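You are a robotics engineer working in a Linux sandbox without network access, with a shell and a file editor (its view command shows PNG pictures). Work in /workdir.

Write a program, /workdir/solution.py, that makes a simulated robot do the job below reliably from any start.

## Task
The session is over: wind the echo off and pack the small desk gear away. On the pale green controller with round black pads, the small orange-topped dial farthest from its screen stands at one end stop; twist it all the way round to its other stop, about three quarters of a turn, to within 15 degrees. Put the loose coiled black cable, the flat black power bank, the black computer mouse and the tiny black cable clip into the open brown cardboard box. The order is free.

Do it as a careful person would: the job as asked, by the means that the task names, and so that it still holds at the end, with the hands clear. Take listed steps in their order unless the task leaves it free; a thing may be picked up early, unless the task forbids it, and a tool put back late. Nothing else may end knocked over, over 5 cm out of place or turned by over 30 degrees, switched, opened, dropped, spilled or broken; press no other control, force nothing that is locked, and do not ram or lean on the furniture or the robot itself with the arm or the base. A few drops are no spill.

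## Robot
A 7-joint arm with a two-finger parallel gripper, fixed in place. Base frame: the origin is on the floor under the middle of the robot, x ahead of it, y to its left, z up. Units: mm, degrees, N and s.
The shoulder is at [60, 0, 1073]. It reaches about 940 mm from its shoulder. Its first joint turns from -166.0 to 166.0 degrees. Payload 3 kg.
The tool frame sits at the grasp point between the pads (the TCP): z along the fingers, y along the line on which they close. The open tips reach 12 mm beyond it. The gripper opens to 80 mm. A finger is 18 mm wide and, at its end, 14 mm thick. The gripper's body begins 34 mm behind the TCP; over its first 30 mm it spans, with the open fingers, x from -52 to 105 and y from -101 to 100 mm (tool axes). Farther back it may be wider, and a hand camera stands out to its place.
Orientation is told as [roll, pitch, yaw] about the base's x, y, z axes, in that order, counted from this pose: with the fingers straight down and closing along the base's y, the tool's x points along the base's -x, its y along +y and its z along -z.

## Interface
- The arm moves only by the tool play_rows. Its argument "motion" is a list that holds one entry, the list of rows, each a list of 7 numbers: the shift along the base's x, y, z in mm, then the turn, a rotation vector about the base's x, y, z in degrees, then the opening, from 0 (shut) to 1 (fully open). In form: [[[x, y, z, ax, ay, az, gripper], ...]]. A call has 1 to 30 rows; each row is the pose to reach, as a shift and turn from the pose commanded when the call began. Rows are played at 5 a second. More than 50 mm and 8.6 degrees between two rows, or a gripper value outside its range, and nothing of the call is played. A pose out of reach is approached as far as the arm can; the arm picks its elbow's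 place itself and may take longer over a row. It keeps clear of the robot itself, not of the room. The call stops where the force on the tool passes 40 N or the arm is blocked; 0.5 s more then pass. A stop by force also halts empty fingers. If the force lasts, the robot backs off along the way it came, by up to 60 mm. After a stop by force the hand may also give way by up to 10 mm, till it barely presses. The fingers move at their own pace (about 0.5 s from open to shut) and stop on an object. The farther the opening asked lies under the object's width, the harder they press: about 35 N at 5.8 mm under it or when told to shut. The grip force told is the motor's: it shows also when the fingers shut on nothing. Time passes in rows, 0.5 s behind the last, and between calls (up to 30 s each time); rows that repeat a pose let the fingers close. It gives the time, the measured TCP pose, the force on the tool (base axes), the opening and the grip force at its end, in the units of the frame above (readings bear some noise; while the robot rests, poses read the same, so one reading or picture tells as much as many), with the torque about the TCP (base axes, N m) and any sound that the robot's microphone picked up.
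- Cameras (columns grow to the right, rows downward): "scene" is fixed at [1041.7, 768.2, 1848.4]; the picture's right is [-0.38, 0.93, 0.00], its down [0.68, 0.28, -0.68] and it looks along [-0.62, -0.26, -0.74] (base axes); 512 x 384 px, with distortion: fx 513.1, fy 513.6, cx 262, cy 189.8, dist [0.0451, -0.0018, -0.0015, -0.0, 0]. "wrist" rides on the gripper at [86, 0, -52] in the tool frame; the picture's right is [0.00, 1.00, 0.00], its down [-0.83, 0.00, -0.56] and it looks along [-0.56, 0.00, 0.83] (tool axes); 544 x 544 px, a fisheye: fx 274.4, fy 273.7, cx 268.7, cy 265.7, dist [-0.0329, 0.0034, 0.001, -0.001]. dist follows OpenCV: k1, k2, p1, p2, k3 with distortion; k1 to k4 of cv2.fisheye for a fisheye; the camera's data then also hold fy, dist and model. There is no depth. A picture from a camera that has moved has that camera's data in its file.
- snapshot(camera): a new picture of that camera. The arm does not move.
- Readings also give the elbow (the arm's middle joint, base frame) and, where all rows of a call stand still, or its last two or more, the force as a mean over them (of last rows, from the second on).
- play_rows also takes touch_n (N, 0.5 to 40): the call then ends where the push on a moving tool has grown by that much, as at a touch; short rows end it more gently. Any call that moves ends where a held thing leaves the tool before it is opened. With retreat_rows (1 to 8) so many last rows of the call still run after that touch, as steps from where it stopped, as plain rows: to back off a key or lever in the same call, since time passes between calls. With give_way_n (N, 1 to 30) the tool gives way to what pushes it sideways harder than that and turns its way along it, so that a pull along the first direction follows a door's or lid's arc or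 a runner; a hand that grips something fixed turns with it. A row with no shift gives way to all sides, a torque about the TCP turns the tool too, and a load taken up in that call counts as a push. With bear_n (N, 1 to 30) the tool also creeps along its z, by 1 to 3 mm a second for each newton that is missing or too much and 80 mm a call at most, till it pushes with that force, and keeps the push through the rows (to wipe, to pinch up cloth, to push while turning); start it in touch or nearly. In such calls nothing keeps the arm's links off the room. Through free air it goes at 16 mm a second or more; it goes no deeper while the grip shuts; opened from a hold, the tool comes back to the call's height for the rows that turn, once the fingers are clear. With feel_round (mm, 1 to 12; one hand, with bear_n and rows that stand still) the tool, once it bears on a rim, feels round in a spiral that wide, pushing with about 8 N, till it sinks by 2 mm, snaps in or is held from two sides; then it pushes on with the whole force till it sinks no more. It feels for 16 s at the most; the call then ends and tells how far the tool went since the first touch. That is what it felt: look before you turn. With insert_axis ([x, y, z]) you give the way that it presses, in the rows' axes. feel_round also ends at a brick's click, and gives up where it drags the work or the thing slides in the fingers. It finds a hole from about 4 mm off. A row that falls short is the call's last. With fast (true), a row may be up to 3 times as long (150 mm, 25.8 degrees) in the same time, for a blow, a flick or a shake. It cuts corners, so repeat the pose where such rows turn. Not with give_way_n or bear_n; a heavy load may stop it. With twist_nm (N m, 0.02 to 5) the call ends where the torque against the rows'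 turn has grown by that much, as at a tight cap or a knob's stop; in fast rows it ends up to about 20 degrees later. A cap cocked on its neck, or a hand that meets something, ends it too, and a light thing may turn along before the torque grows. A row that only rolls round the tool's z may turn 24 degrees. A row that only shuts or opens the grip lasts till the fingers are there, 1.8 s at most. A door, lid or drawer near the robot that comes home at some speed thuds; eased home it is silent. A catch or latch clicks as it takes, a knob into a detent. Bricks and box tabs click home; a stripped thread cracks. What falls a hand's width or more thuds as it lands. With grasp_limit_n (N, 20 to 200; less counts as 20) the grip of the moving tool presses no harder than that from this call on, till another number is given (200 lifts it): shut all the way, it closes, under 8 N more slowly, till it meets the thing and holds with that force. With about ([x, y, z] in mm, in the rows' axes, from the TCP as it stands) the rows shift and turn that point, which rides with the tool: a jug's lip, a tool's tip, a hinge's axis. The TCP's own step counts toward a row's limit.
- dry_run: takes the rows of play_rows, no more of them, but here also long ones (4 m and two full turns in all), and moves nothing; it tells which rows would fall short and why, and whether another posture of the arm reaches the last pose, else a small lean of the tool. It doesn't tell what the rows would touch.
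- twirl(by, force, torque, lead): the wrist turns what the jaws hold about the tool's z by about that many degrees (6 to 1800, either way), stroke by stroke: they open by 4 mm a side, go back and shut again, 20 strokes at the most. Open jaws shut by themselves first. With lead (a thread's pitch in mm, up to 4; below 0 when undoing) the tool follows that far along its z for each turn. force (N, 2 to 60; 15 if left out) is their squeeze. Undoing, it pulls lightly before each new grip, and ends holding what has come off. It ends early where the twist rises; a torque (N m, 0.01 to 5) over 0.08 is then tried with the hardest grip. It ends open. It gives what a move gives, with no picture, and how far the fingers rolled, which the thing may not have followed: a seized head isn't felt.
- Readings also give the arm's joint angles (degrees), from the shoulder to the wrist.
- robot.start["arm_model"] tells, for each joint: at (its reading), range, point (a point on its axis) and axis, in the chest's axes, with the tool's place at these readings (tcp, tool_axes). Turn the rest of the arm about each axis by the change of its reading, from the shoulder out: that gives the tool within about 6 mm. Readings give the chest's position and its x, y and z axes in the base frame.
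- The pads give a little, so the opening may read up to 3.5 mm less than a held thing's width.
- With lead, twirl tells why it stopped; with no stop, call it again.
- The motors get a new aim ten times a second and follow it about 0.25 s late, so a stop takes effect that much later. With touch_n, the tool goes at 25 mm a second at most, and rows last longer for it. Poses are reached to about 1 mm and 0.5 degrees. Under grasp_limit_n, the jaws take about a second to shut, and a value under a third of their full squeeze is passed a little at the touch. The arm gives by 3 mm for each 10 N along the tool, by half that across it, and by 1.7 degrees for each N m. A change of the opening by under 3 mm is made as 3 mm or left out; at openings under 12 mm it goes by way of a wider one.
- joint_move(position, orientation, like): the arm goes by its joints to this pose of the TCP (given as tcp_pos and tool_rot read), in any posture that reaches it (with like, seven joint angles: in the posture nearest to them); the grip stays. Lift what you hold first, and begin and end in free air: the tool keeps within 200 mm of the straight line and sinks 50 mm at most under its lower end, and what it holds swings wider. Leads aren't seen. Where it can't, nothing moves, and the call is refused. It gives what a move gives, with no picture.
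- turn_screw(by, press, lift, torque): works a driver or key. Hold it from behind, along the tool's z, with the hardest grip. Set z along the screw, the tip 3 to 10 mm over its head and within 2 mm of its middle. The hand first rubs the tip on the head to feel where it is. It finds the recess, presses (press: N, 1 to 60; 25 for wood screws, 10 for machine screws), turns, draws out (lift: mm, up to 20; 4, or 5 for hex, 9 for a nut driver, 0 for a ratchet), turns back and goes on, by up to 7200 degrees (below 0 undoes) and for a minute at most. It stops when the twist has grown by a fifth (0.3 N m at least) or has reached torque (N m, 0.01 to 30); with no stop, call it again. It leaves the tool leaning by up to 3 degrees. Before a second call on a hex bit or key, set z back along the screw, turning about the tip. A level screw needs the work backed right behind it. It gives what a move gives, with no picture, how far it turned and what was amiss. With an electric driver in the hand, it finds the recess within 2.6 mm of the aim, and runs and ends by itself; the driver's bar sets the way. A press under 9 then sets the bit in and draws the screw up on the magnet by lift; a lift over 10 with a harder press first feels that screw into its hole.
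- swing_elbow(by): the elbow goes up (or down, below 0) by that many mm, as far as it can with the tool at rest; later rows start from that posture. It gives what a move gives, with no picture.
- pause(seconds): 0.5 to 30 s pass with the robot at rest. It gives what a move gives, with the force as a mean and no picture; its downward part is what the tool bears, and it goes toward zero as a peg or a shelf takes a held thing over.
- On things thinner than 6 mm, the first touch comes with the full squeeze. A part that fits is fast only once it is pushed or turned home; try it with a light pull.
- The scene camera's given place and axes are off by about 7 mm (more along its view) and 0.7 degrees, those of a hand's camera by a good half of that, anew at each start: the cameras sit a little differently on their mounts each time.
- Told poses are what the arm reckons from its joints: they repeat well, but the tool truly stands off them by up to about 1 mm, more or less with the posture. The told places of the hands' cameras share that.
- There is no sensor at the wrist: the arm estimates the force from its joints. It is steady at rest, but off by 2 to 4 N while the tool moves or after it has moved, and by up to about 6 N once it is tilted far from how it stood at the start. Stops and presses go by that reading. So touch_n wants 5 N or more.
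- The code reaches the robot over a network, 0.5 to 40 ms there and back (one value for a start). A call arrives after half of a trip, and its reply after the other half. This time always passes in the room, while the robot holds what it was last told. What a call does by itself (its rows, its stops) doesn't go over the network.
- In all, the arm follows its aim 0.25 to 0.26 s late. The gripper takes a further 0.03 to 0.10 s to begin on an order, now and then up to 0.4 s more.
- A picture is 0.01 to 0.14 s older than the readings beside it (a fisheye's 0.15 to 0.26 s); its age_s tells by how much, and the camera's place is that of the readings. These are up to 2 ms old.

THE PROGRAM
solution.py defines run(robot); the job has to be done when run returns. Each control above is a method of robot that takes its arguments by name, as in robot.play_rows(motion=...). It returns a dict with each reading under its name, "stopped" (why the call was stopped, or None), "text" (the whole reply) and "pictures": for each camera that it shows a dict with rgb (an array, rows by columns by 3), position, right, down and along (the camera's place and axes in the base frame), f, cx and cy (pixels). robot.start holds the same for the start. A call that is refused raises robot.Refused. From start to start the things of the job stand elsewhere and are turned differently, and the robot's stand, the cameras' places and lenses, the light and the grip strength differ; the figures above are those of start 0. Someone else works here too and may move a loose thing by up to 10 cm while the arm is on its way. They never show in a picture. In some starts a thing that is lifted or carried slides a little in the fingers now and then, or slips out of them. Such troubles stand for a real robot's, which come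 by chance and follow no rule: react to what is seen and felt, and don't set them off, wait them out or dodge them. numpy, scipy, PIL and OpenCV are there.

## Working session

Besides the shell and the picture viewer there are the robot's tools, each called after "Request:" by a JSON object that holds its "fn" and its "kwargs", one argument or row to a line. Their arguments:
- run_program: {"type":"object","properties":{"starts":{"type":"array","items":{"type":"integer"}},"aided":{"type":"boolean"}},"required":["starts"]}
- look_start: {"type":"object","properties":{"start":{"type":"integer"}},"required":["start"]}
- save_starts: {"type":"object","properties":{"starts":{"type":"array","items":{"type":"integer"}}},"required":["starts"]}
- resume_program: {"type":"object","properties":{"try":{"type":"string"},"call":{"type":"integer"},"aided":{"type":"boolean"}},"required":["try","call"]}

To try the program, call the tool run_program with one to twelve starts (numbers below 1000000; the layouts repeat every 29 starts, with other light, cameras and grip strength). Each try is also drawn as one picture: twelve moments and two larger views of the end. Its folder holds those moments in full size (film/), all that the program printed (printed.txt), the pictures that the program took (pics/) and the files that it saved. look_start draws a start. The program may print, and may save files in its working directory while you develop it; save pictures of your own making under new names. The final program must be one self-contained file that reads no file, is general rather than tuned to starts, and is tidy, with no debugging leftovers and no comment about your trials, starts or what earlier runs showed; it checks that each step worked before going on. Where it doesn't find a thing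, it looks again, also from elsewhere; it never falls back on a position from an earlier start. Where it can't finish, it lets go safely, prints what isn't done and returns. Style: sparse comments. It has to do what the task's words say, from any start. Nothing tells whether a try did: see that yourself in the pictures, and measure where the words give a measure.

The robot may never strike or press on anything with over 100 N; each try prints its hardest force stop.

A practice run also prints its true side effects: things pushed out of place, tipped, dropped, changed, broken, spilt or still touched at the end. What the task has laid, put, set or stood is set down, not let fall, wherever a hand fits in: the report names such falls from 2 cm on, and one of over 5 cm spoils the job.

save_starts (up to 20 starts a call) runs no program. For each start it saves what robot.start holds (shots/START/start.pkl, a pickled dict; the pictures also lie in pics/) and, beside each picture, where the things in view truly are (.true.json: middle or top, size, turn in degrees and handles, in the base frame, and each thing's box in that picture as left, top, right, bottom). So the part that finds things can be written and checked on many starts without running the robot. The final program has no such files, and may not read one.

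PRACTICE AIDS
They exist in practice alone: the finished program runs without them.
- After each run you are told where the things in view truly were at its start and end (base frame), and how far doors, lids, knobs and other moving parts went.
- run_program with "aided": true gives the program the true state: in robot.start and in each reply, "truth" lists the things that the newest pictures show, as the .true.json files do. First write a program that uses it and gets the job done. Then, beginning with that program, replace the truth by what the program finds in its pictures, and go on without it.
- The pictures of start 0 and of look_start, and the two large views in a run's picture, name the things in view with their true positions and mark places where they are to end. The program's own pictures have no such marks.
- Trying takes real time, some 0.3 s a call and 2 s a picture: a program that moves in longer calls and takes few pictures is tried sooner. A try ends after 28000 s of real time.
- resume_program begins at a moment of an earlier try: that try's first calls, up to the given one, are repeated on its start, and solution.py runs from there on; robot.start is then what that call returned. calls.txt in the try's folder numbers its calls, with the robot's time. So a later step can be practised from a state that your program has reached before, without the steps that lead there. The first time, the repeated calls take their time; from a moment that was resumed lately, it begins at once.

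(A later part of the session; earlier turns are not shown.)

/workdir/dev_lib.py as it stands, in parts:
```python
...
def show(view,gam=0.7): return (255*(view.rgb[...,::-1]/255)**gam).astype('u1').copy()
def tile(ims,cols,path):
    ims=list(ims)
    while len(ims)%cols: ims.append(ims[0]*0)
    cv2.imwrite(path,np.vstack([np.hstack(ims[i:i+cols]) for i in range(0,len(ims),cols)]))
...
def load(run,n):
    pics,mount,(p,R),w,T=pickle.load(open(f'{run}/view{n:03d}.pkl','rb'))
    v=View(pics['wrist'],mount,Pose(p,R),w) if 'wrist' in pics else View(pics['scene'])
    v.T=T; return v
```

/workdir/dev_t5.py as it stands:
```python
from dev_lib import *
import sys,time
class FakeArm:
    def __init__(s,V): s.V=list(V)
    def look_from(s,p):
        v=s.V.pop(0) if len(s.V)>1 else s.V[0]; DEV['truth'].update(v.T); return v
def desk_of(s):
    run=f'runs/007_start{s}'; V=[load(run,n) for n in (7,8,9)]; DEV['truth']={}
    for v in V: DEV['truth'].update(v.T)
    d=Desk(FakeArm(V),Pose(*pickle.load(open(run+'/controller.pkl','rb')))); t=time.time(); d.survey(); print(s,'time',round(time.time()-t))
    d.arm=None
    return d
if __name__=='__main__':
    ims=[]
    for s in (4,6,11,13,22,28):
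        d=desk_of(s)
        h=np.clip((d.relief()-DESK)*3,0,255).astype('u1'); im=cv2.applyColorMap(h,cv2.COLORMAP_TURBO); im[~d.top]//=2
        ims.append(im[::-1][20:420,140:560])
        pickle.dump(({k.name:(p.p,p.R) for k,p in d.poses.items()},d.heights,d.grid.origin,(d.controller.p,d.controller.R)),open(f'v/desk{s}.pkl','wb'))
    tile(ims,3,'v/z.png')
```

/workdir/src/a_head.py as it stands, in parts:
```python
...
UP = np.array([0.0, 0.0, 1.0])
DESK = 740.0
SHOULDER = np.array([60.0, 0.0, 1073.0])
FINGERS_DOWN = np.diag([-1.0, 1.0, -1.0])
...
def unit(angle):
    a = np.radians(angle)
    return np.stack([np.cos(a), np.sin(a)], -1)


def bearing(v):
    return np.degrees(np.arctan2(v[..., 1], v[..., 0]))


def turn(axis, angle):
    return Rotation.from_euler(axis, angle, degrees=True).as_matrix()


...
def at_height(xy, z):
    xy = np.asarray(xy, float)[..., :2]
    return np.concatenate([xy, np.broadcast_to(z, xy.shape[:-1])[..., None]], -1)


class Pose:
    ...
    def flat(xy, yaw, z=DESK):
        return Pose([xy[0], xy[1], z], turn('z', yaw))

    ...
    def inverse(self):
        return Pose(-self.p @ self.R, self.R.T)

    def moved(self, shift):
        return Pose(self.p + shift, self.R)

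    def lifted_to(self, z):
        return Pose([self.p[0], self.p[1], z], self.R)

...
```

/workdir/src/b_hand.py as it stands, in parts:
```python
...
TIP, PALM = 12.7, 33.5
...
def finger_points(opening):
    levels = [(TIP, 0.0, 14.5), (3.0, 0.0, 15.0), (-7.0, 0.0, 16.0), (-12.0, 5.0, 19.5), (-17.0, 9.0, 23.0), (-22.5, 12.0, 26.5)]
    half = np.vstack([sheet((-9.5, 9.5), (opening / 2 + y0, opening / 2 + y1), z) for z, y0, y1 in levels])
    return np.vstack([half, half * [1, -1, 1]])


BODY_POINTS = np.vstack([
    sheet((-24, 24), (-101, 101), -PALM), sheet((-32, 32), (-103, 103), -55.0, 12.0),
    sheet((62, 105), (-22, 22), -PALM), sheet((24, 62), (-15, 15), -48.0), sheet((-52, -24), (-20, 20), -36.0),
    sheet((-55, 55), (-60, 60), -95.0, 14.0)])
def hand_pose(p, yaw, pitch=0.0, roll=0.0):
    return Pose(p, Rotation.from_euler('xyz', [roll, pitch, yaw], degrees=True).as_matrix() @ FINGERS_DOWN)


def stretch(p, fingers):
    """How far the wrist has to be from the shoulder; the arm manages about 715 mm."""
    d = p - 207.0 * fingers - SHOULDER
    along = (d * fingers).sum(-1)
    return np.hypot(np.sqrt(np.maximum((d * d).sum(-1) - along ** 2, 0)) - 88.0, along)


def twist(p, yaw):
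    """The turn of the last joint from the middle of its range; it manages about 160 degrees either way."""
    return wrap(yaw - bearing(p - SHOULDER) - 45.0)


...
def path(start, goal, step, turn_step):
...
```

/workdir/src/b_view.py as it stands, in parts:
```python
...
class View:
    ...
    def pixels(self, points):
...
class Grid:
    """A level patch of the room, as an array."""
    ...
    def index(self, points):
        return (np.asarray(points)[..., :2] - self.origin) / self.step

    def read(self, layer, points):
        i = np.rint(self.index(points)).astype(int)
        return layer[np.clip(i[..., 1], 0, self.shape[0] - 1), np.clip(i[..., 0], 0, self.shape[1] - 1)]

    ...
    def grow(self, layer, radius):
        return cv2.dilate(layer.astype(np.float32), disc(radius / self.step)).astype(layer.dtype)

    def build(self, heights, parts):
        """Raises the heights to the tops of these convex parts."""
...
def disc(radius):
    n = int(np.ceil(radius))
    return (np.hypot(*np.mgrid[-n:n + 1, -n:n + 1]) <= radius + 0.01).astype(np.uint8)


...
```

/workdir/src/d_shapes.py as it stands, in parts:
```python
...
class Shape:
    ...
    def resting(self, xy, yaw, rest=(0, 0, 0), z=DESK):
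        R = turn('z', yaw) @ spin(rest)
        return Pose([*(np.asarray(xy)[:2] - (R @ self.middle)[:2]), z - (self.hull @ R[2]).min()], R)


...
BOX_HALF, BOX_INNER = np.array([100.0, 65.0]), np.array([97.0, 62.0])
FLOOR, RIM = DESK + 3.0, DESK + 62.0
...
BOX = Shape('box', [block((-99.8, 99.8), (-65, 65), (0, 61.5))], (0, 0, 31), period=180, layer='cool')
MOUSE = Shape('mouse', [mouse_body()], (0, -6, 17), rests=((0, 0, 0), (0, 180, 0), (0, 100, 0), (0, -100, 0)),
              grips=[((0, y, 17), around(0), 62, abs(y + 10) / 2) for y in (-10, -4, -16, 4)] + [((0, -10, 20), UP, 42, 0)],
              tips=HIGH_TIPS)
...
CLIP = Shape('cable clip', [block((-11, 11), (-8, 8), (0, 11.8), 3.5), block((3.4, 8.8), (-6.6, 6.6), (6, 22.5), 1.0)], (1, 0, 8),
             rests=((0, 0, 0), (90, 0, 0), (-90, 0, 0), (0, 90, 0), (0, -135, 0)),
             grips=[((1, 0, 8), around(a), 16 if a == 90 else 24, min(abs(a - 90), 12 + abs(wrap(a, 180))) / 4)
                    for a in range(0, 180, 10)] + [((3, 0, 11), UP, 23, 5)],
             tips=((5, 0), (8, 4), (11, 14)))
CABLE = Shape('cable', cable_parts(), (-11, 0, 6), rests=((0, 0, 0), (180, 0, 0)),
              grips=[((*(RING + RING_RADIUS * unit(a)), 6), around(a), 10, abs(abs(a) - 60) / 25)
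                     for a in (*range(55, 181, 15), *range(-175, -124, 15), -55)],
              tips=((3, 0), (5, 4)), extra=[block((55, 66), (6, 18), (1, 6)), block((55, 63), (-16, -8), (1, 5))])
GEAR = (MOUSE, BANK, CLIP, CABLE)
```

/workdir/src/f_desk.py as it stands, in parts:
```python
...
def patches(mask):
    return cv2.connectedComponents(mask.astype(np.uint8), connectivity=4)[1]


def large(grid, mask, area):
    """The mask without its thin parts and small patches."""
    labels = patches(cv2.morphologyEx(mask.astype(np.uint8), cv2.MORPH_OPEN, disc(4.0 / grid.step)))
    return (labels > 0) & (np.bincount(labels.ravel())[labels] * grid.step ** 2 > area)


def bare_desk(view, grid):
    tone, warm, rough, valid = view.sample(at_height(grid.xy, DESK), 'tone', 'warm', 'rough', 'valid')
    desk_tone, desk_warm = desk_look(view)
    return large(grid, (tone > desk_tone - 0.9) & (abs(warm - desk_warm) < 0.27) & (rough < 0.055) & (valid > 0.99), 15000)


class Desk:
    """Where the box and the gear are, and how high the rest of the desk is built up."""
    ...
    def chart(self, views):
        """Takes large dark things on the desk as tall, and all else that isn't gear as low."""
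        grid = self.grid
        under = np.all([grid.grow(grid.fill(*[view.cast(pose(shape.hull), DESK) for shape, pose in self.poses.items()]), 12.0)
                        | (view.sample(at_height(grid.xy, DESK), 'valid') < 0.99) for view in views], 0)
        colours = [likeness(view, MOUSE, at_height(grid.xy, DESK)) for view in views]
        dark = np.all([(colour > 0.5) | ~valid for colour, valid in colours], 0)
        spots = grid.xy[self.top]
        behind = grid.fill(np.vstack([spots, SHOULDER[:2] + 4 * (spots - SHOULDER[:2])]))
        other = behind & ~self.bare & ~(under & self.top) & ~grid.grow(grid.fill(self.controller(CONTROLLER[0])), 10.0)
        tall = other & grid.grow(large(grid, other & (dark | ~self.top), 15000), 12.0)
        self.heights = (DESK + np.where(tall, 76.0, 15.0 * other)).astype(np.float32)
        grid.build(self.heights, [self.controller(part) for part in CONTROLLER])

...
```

View /workdir/v/z.png

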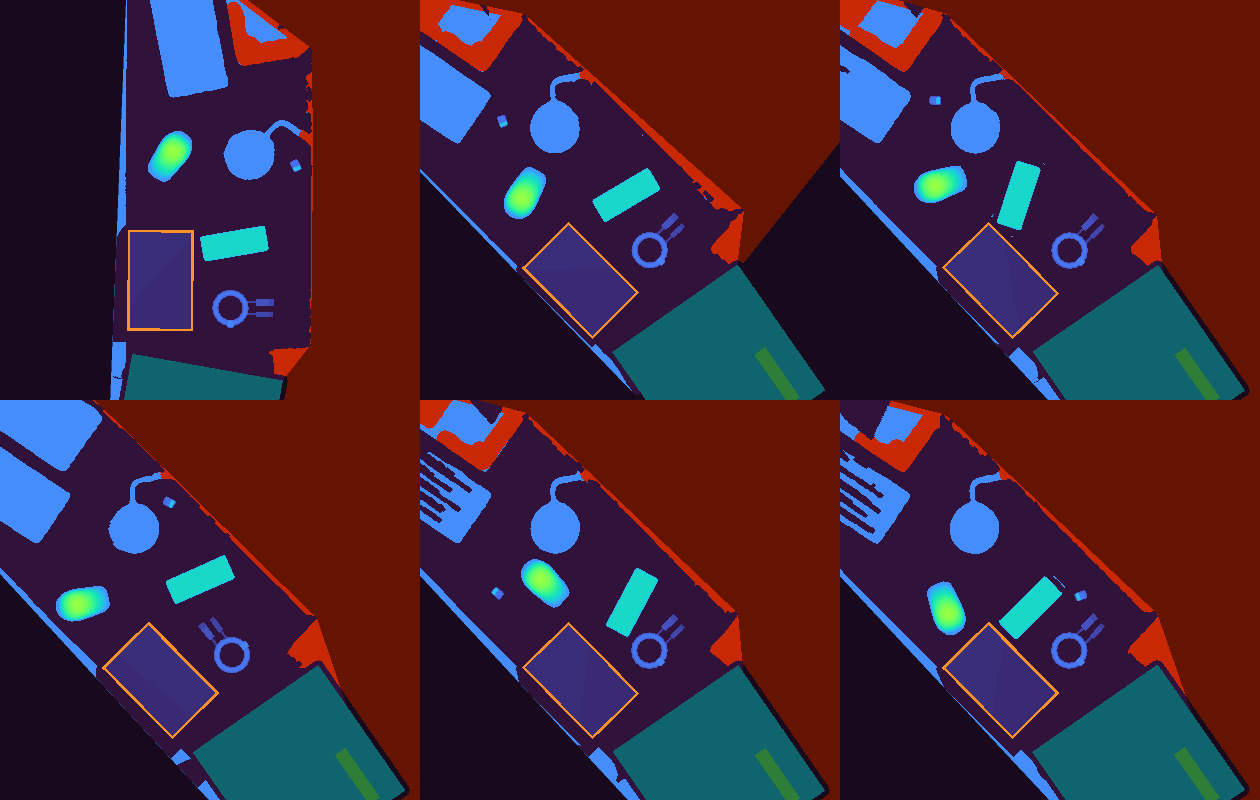

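```bash
cd /workdir && python - <<'E'
def sub(f,a,b):
    s=open(f).read(); assert s.count(a)==1,(f,a,s.count(a)); open(f,'w').write(s.replace(a,b))
sub('src/f_desk.py','''def large(grid, mask, area):
    """The mask without its thin parts and small patches."""
    labels = patches(cv2.morphologyEx(mask.astype(np.uint8), cv2.MORPH_OPEN, disc(4.0 / grid.step)))
    return (labels > 0) & (np.bincount(labels.ravel())[labels] * grid.step ** 2 > area)''','''def large(grid, mask, width):
    """The mask without its small patches and its parts under this width."""
    labels = patches(cv2.morphologyEx(mask.astype(np.uint8), cv2.MORPH_OPEN, disc(width / 2 / grid.step)))
    return (labels > 0) & (np.bincount(labels.ravel())[labels] * grid.step ** 2 > 15000)''')
sub('src/f_desk.py',"(valid > 0.99), 15000)","(valid > 0.99), 8.0)")
sub('src/f_desk.py',"(dark | ~self.top), 15000), 12.0)","(dark | ~self.top), 24.0), 16.0)")
sub('src/b_hand.py','''def twist(p, yaw):''','''def wrist_points(pose):
    """The underside of the arm's wrist, which hangs low behind a leaning hand."""
    fingers = pose.R[:, 2]
    back = pose.p - 207.0 * fingers
    inward = SHOULDER - back - (SHOULDER - back) @ fingers * fingers
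    centres = np.array([back + 70 * fingers, back, back + 88 * inward / np.linalg.norm(inward)])
    dome = np.vstack([at_height(r * unit(np.arange(0, 360, 15)), -np.sqrt(62 ** 2 - r * r)) for r in (0, 12, 24, 36, 48, 58)])
    return (centres[:, None] + dome).reshape(-1, 3)


def twist(p, yaw):''')
E
cat > src/g_plan.py <<'E'
# ---------------------------------------------------------------- planning

class Grasp:
    def __init__(self, hand, width, opening, cost):
        self.hand, self.width, self.opening, self.cost = hand, width, opening, cost


def apart(a, b):
    """How far two poses differ, a degree counting as a millimetre."""
    return np.linalg.norm(a.p - b.p) + np.degrees(Rotation.from_matrix(a.R @ b.R.T).magnitude())


def plan_grasp(desk, shape, failed=(), near=None):
    """The most upright, deep and roomy grasp that the arm can reach, or None."""
    pose, grid, relief = desk.poses[shape], desk.grid, desk.relief()
    foot = pose(shape.hull)[:, 2].min()
    tight, roomy = grid.grow(relief, 2.5), grid.grow(desk.relief(without=shape), 9.0)
    leans = [(pitch, roll) for pitch in (0, -6, 6, -12, 12, -20, 20, -28, 28, -35, 35, -42, 42, -50, 50)
             for roll in (0, -5, 5, -10, 10, -16, 16)]
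    options = [(cost + tip_cost + abs(pitch) * 20 / max(shape.radius, 50) * (shape.radius / 35) ** 2 ** (shape is not CLIP) / 2
                + abs(roll) * (0.5 + width / 80) + (9 - spare), pose(point), bearing(pose.R @ axis) + flip, pitch, roll, tip, width, spare)
               for point, axis, width, cost in shape.grips if abs(pose.R[2] @ axis) < 0.6
               for flip, (tip, tip_cost), (pitch, roll), spare in product((-90, 90), shape.tips, leans, (9, 5))]
    fingers = {key: finger_points(min(80, key[0] + 2 * key[1])) for key in {option[-2:] for option in options}}
    best = None
    for cost, point, yaw, pitch, roll, tip, width, spare in sorted(options, key=lambda option: option[0]):
        if best and cost >= best.cost:
            break
        hand = hand_pose(point, yaw, pitch, roll)
        hand = hand.moved(-6.0 * hand.R[:, 2]).lifted_to(foot + tip - TIP * hand.R[2, 2])
        reach, turned = stretch(hand.p, hand.R[:, 2]), abs(twist(hand.p, yaw))
        if reach > 710 or turned > 150:
            continue
        points = np.vstack([hand(fingers[width, spare]), hand(BODY_POINTS), wrist_points(hand)])
        if (points[:, 2] < grid.read(tight, points) + 1.5).any():
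            continue
        cost += 12 * (points[:, 2] < grid.read(roomy, points) + 1.5).any() + max(reach - 698, 0) / 2 + max(turned - 90, 0) / 30
        cost += 40 * sum(apart(hand, other) < 12 for other in failed) + (0 if near is None else min(apart(hand, near), 30) / 6)
        if best is None or cost < best.cost:
            best = Grasp(hand, width, min(80, width + 2 * spare), cost)
    return best


def underside(parts, spacing=3.0):
    """Points of the parts' lower surface."""
    points = np.vstack(parts)
    grid = Grid((points.min(0) + points.max(0))[:2] / 2, np.ptp(points, axis=0)[:2] / 2 + 2, 0.5)
    depths = np.full(grid.shape, -np.inf)
    grid.build(depths, [part * [1, 1, -1] for part in parts])
    mask = np.isfinite(depths)
    rim = np.vstack([c[::int(2 * spacing), 0] for c in cv2.findContours(mask.astype(np.uint8), cv2.RETR_LIST, cv2.CHAIN_APPROX_NONE)[0]])
    keep = np.zeros(grid.shape, bool)
    keep[::12, ::12] = True
    keep[rim[:, 1], rim[:, 0]] = True
    return at_height(grid.xy[keep & mask], -depths[keep & mask])


def end_yaws():
    """The mouse's turns in the box that lay one of its sides along an end wall, with that end."""
    return [(7, -1), (173, -1), (-7, 1), (-173, 1)]


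def plan_spot(desk, shape, held, opening, worst=18.0):
    """The hand pose that sets the held thing down in the box with the most room round it, and that room."""
    box = desk.poses[BOX]
    to_box = Pose.flat(box.p, box.yaw, 0.0).inverse()
    grid, area = Grid((0, 0), BOX_INNER + 160, 1.0), Grid((0, 0), BOX_INNER, 1.0)
    heights = np.where((abs(grid.xy) < BOX_INNER).all(-1), FLOOR, RIM)
    for other in filter(desk.inside, GEAR):
        if other is not shape:
            grid.build(heights, [(to_box @ desk.poses[other])(part) for part in other.solid])
    support = grid.read(-grid.grow(-heights, 8.0), area.xy)
    heights = np.rint(heights - DESK).astype(np.int16)
    upright = hand_pose((0, 0, 0), 0)
    up = (upright.R @ held.R)[:, np.argmax(abs(held.R[2]))]
    up = up * np.sign(up[2])
    stances = [upright]
    if shape is not CLIP and up[2] < 0.998:
        stances.append(Pose((0, 0, 0), Rotation.align_vectors([UP], [up])[0].as_matrix() @ upright.R))
    choices = []
    for stance in stances:
        thing = stance @ held
        middle = thing(shape.middle)
        points = np.vstack([underside([thing(part) for part in shape.solid]), stance(finger_points(opening)), stance(BODY_POINTS)]) - middle
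        points = points[points[:, 2] < RIM - FLOOR]
        rest = shape.middle[2] if shape is CLIP else middle @ up - (upright @ held)(shape.hull).dot(up).min()
        turns = [(yaw - thing.yaw, end) for yaw, end in end_yaws()] if shape is MOUSE else [(yaw, 0) for yaw in range(0, 360, 3)]
        for yaw, end in turns:
            if abs(twist(box.p, box.yaw + yaw)) > 140:
                continue
            level = np.zeros(area.shape, np.int16)
            cells = np.rint(np.c_[grid.index(area.origin + (points @ turn('z', yaw).T)[:, :2]), points[:, 2]]).astype(int)
            for col, row, z in cells.tolist():
                np.maximum(level, heights[row:row + area.shape[0], col:col + area.shape[1]] - z, out=level)
            level = level + DESK
            drop = level - rest - support + 0.5 * (support - FLOOR)
            choices.append((drop, level, Pose((0, 0, 0), turn('z', yaw)) @ stance.moved(-middle), end))
    lowest = min(drop.min() for drop, *_ in choices)
    best = (-np.inf, None, 0.0)
    for allowed in np.unique(np.minimum(lowest + np.array([2, 6, 12, 24]), worst)):
        for drop, level, hand, end in choices:
            room = cv2.distanceTransform(np.pad(drop <= allowed, 1).astype(np.uint8), cv2.DIST_L2, cv2.DIST_MASK_PRECISE)[1:-1, 1:-1]
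            if room.max() < 1:
                continue
            merit = np.minimum(room, 5) * 3 + np.minimum(room, 15) / 2 - 0.4 * allowed - abs(twist(box.p, box.yaw + hand.yaw)) / 150
            if end:
                merit += 0.4 * (end * area.xy[..., 0] - abs(area.xy[..., 1]))
            row, col = np.unravel_index(np.argmax(np.where(room >= 1, merit, -np.inf)), area.shape)
            if merit[row, col] > best[0]:
                close = np.linalg.norm(area.xy - area.xy[row, col], axis=-1) < min(room[row, col], 4)
                best = (merit[row, col], to_box.inverse() @ hand.moved(at_height(area.xy[row, col], level[close].max() + 1.0)), room[row, col])
    return best[1:]


E
cat > dev_t6.py <<'E'
from dev_lib import *
import time
SH={s.name:s for s in GEAR+(BOX,)}
def desk_of(s):
    P,H,o,C=pickle.load(open(f'v/desk{s}.pkl','rb')); d=Desk(None,Pose(*C)); d.poses={SH[k]:Pose(*v) for k,v in P.items()}; d.heights=H; d.grid=Grid(o+600,600.,2.); return d
def ang(h): return np.round(Rotation.from_matrix(h.R@FINGERS_DOWN).as_euler('xyz',degrees=True)).tolist()
if __name__=='__main__':
  ims=[]
  for s in (4,6,11,13,22,28):
    d=desk_of(s); print(s)
    for sh in GEAR:
        t=time.time(); g=plan_grasp(d,sh); t1=time.time()-t
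        if g is None: print('  ',sh.name,None); continue
        held=g.hand.inverse()@d.poses[sh]
        t=time.time(); hand,room=plan_spot(d,sh,held,g.width+6)
        out=f'   {sh.name:10s} z {g.hand.p[2]:.1f} {ang(g.hand)} cost {g.cost:.1f} open {g.opening} reach {stretch(g.hand.p,g.hand.R[:,2]):.0f} {t1:.1f}s'
        if hand is None: print(out,'no spot'); continue
        P=d.poses[BOX].inverse()@hand@held
        print(out,'| spot',np.round(P(sh.middle),1).tolist(),round(P.yaw),'tcp z',round(hand.p[2],1),ang(hand)[:2],'room',round(float(room),1),f'{time.time()-t:.1f}s')
        if sh is MOUSE:
            e=np.sign(P.p[0]); P=P.moved([e*(96.5-(P(sh.hull)[:,0]*e).max()),0,0])
        P=sh.resting(P(sh.middle),P.yaw,z=3 if P(sh.middle)[2]<35 and sh is not CABLE else 29)
        d.poses[sh]=d.poses[BOX]@P
    h=np.clip((d.relief()-DESK)*3,0,255).astype('u1'); im=cv2.applyColorMap(h,cv2.COLORMAP_TURBO)
    ims.append(cv2.resize(im[::-1][235:365,235:365],None,fx=2,fy=2,interpolation=0))
  tile(ims,6,'v/z.png')
E
python dev_t5.py >/dev/null; python dev_t6.py
```

```text
4
   mouse      z 764.7 [0.0, 0.0, 55.0] cost 0.0 open 80 reach 637 0.2s | spot [-31.0, -2.0, 22.0] 7 tcp z 769.7 [0.0, 0.0] room 5.0 0.0s
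   power bank z 764.7 [0.0, 0.0, -170.0] cost 0.7 open 68 reach 605 0.2s | spot [29.0, 0.0, 18.0] -129 tcp z 769.7 [0.0, 0.0] room 4.0 0.6s
   cable clip None
   cable      z 755.7 [0.0, 0.0, 145.0] cost 0.2 open 28 reach 565 0.1s | spot [39.0, -8.0, 36.0] -217 tcp z 785.7 [0.0, 0.0] room 13.0 0.7s
6
   mouse      z 764.7 [-5.0, -0.0, 60.0] cost 6.4 open 80 reach 648 0.2s | spot [-34.0, 2.0, 24.0] -187 tcp z 771.7 [-5.0, 0.0] room 5.0 0.1s
   power bank z 764.7 [0.0, 0.0, 31.0] cost 0.0 open 68 reach 682 0.2s | spot [29.0, -0.0, 18.0] -231 tcp z 769.7 [0.0, 0.0] room 4.0 0.8s
   cable clip z 757.4 [0.0, 42.0, -81.0] cost 13.6 open 42 reach 701 0.3s | spot [8.0, -15.0, 41.0] -8 tcp z 790.7 [0.0, 0.0] room 15.0 0.6s
   cable      z 755.7 [0.0, 0.0, -170.0] cost 0.2 open 28 reach 624 0.1s | spot [47.0, 19.0, 36.0] -175 tcp z 785.7 [0.0, 0.0] room 3.0 0.7s
11
   mouse      z 764.7 [0.0, 0.0, -162.0] cost 0.0 open 80 reach 629 0.1s | spot [-31.0, -2.0, 22.0] 7 tcp z 769.7 [0.0, 0.0] room 5.0 0.1s
   power bank z 764.7 [0.0, 0.0, -108.0] cost 1.3 open 68 reach 623 0.2s | spot [29.0, 0.0, 18.0] -129 tcp z 769.7 [0.0, 0.0] room 4.0 0.7s
   cable clip z 757.4 [0.0, 42.0, -91.0] cost 20.6 open 34 reach 706 0.5s | spot [45.0, -13.0, 39.0] 78 tcp z 788.7 [0.0, 0.0] room 13.4 0.5s
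   cable      z 755.7 [0.0, 0.0, -170.0] cost 0.2 open 28 reach 576 0.1s | spot [30.0, -8.0, 36.0] -223 tcp z 785.7 [0.0, 0.0] room 5.7 0.6s
13
   mouse      z 764.7 [0.0, 0.0, -167.0] cost 0.0 open 80 reach 525 0.2s | spot [-31.0, -2.0, 22.0] 7 tcp z 769.7 [0.0, 0.0] room 5.0 0.1s
   power bank z 764.7 [0.0, 0.0, 24.0] cost 0.2 open 68 reach 597 0.2s | spot [29.0, -0.0, 18.0] 51 tcp z 769.7 [0.0, 0.0] room 4.0 0.6s
   cable clip z 758.4 [0.0, 35.0, -119.0] cost 11.2 open 42 reach 653 0.3s | spot [44.0, -15.0, 39.0] 78 tcp z 789.5 [0.0, 0.0] room 15.0 0.5s
   cable      z 755.7 [0.0, 0.0, -123.0] cost 5.4 open 28 reach 480 0.1s | spot [38.0, -10.0, 41.0] -158 tcp z 790.7 [0.0, 0.0] room 4.0 0.6s
22
   mouse      z 764.6 [0.0, 6.0, 135.0] cost 6.0 open 80 reach 654 0.1s | spot [-31.0, -1.0, 27.0] 7 tcp z 774.4 [0.0, 0.0] room 5.0 0.1s
   power bank z 764.7 [0.0, 0.0, 62.0] cost 0.0 open 68 reach 628 0.2s | spot [29.0, 0.0, 18.0] 51 tcp z 769.7 [0.0, 0.0] room 4.0 0.7s
   cable clip z 757.7 [0.0, 0.0, 141.0] cost 0.0 open 34 reach 619 0.2s | spot [46.0, -15.0, 38.0] -12 tcp z 787.7 [0.0, 0.0] room 15.0 0.5s
   cable      z 755.7 [0.0, 0.0, -171.0] cost 0.2 open 28 reach 577 0.1s | spot [30.0, -12.0, 38.0] -217 tcp z 787.7 [0.0, 0.0] room 5.0 0.7s
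28
   mouse      z 764.7 [0.0, 0.0, -70.0] cost 2.0 open 80 reach 578 0.1s | spot [-31.0, -2.0, 22.0] 7 tcp z 769.7 [0.0, 0.0] room 5.0 0.1s
   power bank z 764.7 [0.0, 0.0, -135.0] cost 0.3 open 68 reach 593 0.2s | spot [29.0, 0.0, 18.0] -129 tcp z 769.7 [0.0, 0.0] room 4.0 0.7s
   cable clip z 757.4 [-0.0, -12.0, 20.0] cost 1.5 open 34 reach 616 0.2s | spot [50.0, -17.0, 39.0] -183 tcp z 788.5 [0.0, 0.0] room 13.4 0.6s
   cable      z 755.7 [0.0, 0.0, -170.0] cost 0.2 open 28 reach 556 0.1s | spot [37.0, -11.0, 36.0] -229 tcp z 785.7 [0.0, 0.0] room 5.0 0.7s
```

```bash
cd /workdir && cat > dev_t7.py <<'E'
from dev_t6 import *
d=desk_of(4); pose=d.poses[CLIP]; g=d.grid
x=np.arange(770,800,2.); print([(int(a),int(g.read(d.heights,[a,y])-DESK)) for y in (450,500,560) for a in x if g.read(d.heights,[a,y])>DESK and g.read(d.heights,[a-2,y])==DESK])
tight=g.grow(d.relief(),2.5); res=[]
F=finger_points(34)
for yaw in range(150,250,5):
  for pitch in range(25,66,5):
    for roll in range(-30,31,5):
      for tip in (5,8,11,14):
        h=hand_pose(pose([1,0,8]),yaw,pitch,roll); h=h.moved(-6*h.R[:,2]).lifted_to(DESK+tip-TIP*h.R[2,2])
        r=stretch(h.p,h.R[:,2])
        if r>716: continue
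        hit=[int((p[:,2]<g.read(tight,p)+1.5).sum()) for p in (h(F),h(BODY_POINTS),wrist_points(h))]
        res.append((sum(hit),round(r),yaw,pitch,roll,tip,hit,round(twist(h.p,yaw))))
res.sort()
for r in res[:14]: print(r)
print([r for r in res if r[0]==0 and abs(r[4])<=10][:10])
E
python dev_t7.py; python - <<'E'
import sys; sys.path.insert(0,'/workdir')
import os; os.chdir('/workdir')
from dev_lib import *
ims=[]
for n in (7,8,9):
    v=load('runs/007_start4',n); im=cv2.resize(show(v),None,fx=4,fy=4,interpolation=cv2.INTER_CUBIC)
    for z,x,c in ((740,787,(0,255,0)),(802,787,(0,0,255))):
        for u in v.pixels(np.array([(x,y,z) for y in range(400,640,8)],float)): cv2.circle(im,tuple(np.round((u+.5)*4-.5).astype(int).tolist()),1,c,-1)
    c=v.pixels(np.array([785,500,765.]))*4; ims.append(cv2.getRectSubPix(im,(440,440),tuple(c)))
tile(ims,3,'v/z.png')
E
```

```text
[(788, 76), (788, 76), (788, 76)]
(0, 700, 185, 40, -15, 14, [0, 0, 0], 103)
(0, 701, 190, 40, -10, 14, [0, 0, 0], 108)
(0, 703, 185, 35, -15, 14, [0, 0, 0], 103)
(0, 703, 195, 40, -5, 14, [0, 0, 0], 113)
(0, 704, 180, 35, -15, 14, [0, 0, 0], 98)
(0, 704, 190, 40, -5, 14, [0, 0, 0], 108)
(0, 704, 200, 40, 0, 14, [0, 0, 0], 118)
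(0, 705, 190, 35, -10, 14, [0, 0, 0], 108)
(0, 706, 175, 35, -15, 14, [0, 0, 0], 93)
(0, 706, 185, 40, -5, 14, [0, 0, 0], 103)
(0, 706, 195, 40, 0, 14, [0, 0, 0], 113)
(0, 707, 185, 35, -10, 14, [0, 0, 0], 103)
(0, 708, 170, 35, -15, 14, [0, 0, 0], 88)
(0, 708, 180, 35, -10, 14, [0, 0, 0], 98)
[(0, 701, 190, 40, -10, 14, [0, 0, 0], 108), (0, 703, 195, 40, -5, 14, [0, 0, 0], 113), (0, 704, 190, 40, -5, 14, [0, 0, 0], 108), (0, 704, 200, 40, 0, 14, [0, 0, 0], 118), (0, 705, 190, 35, -10, 14, [0, 0, 0], 108), (0, 706, 185, 40, -5, 14, [0, 0, 0], 103), (0, 706, 195, 40, 0, 14, [0, 0, 0], 113), (0, 707, 185, 35, -10, 14, [0, 0, 0], 103), (0, 708, 180, 35, -10, 14, [0, 0, 0], 98), (0, 708, 190, 40, 0, 14, [0, 0, 0], 108)]
```

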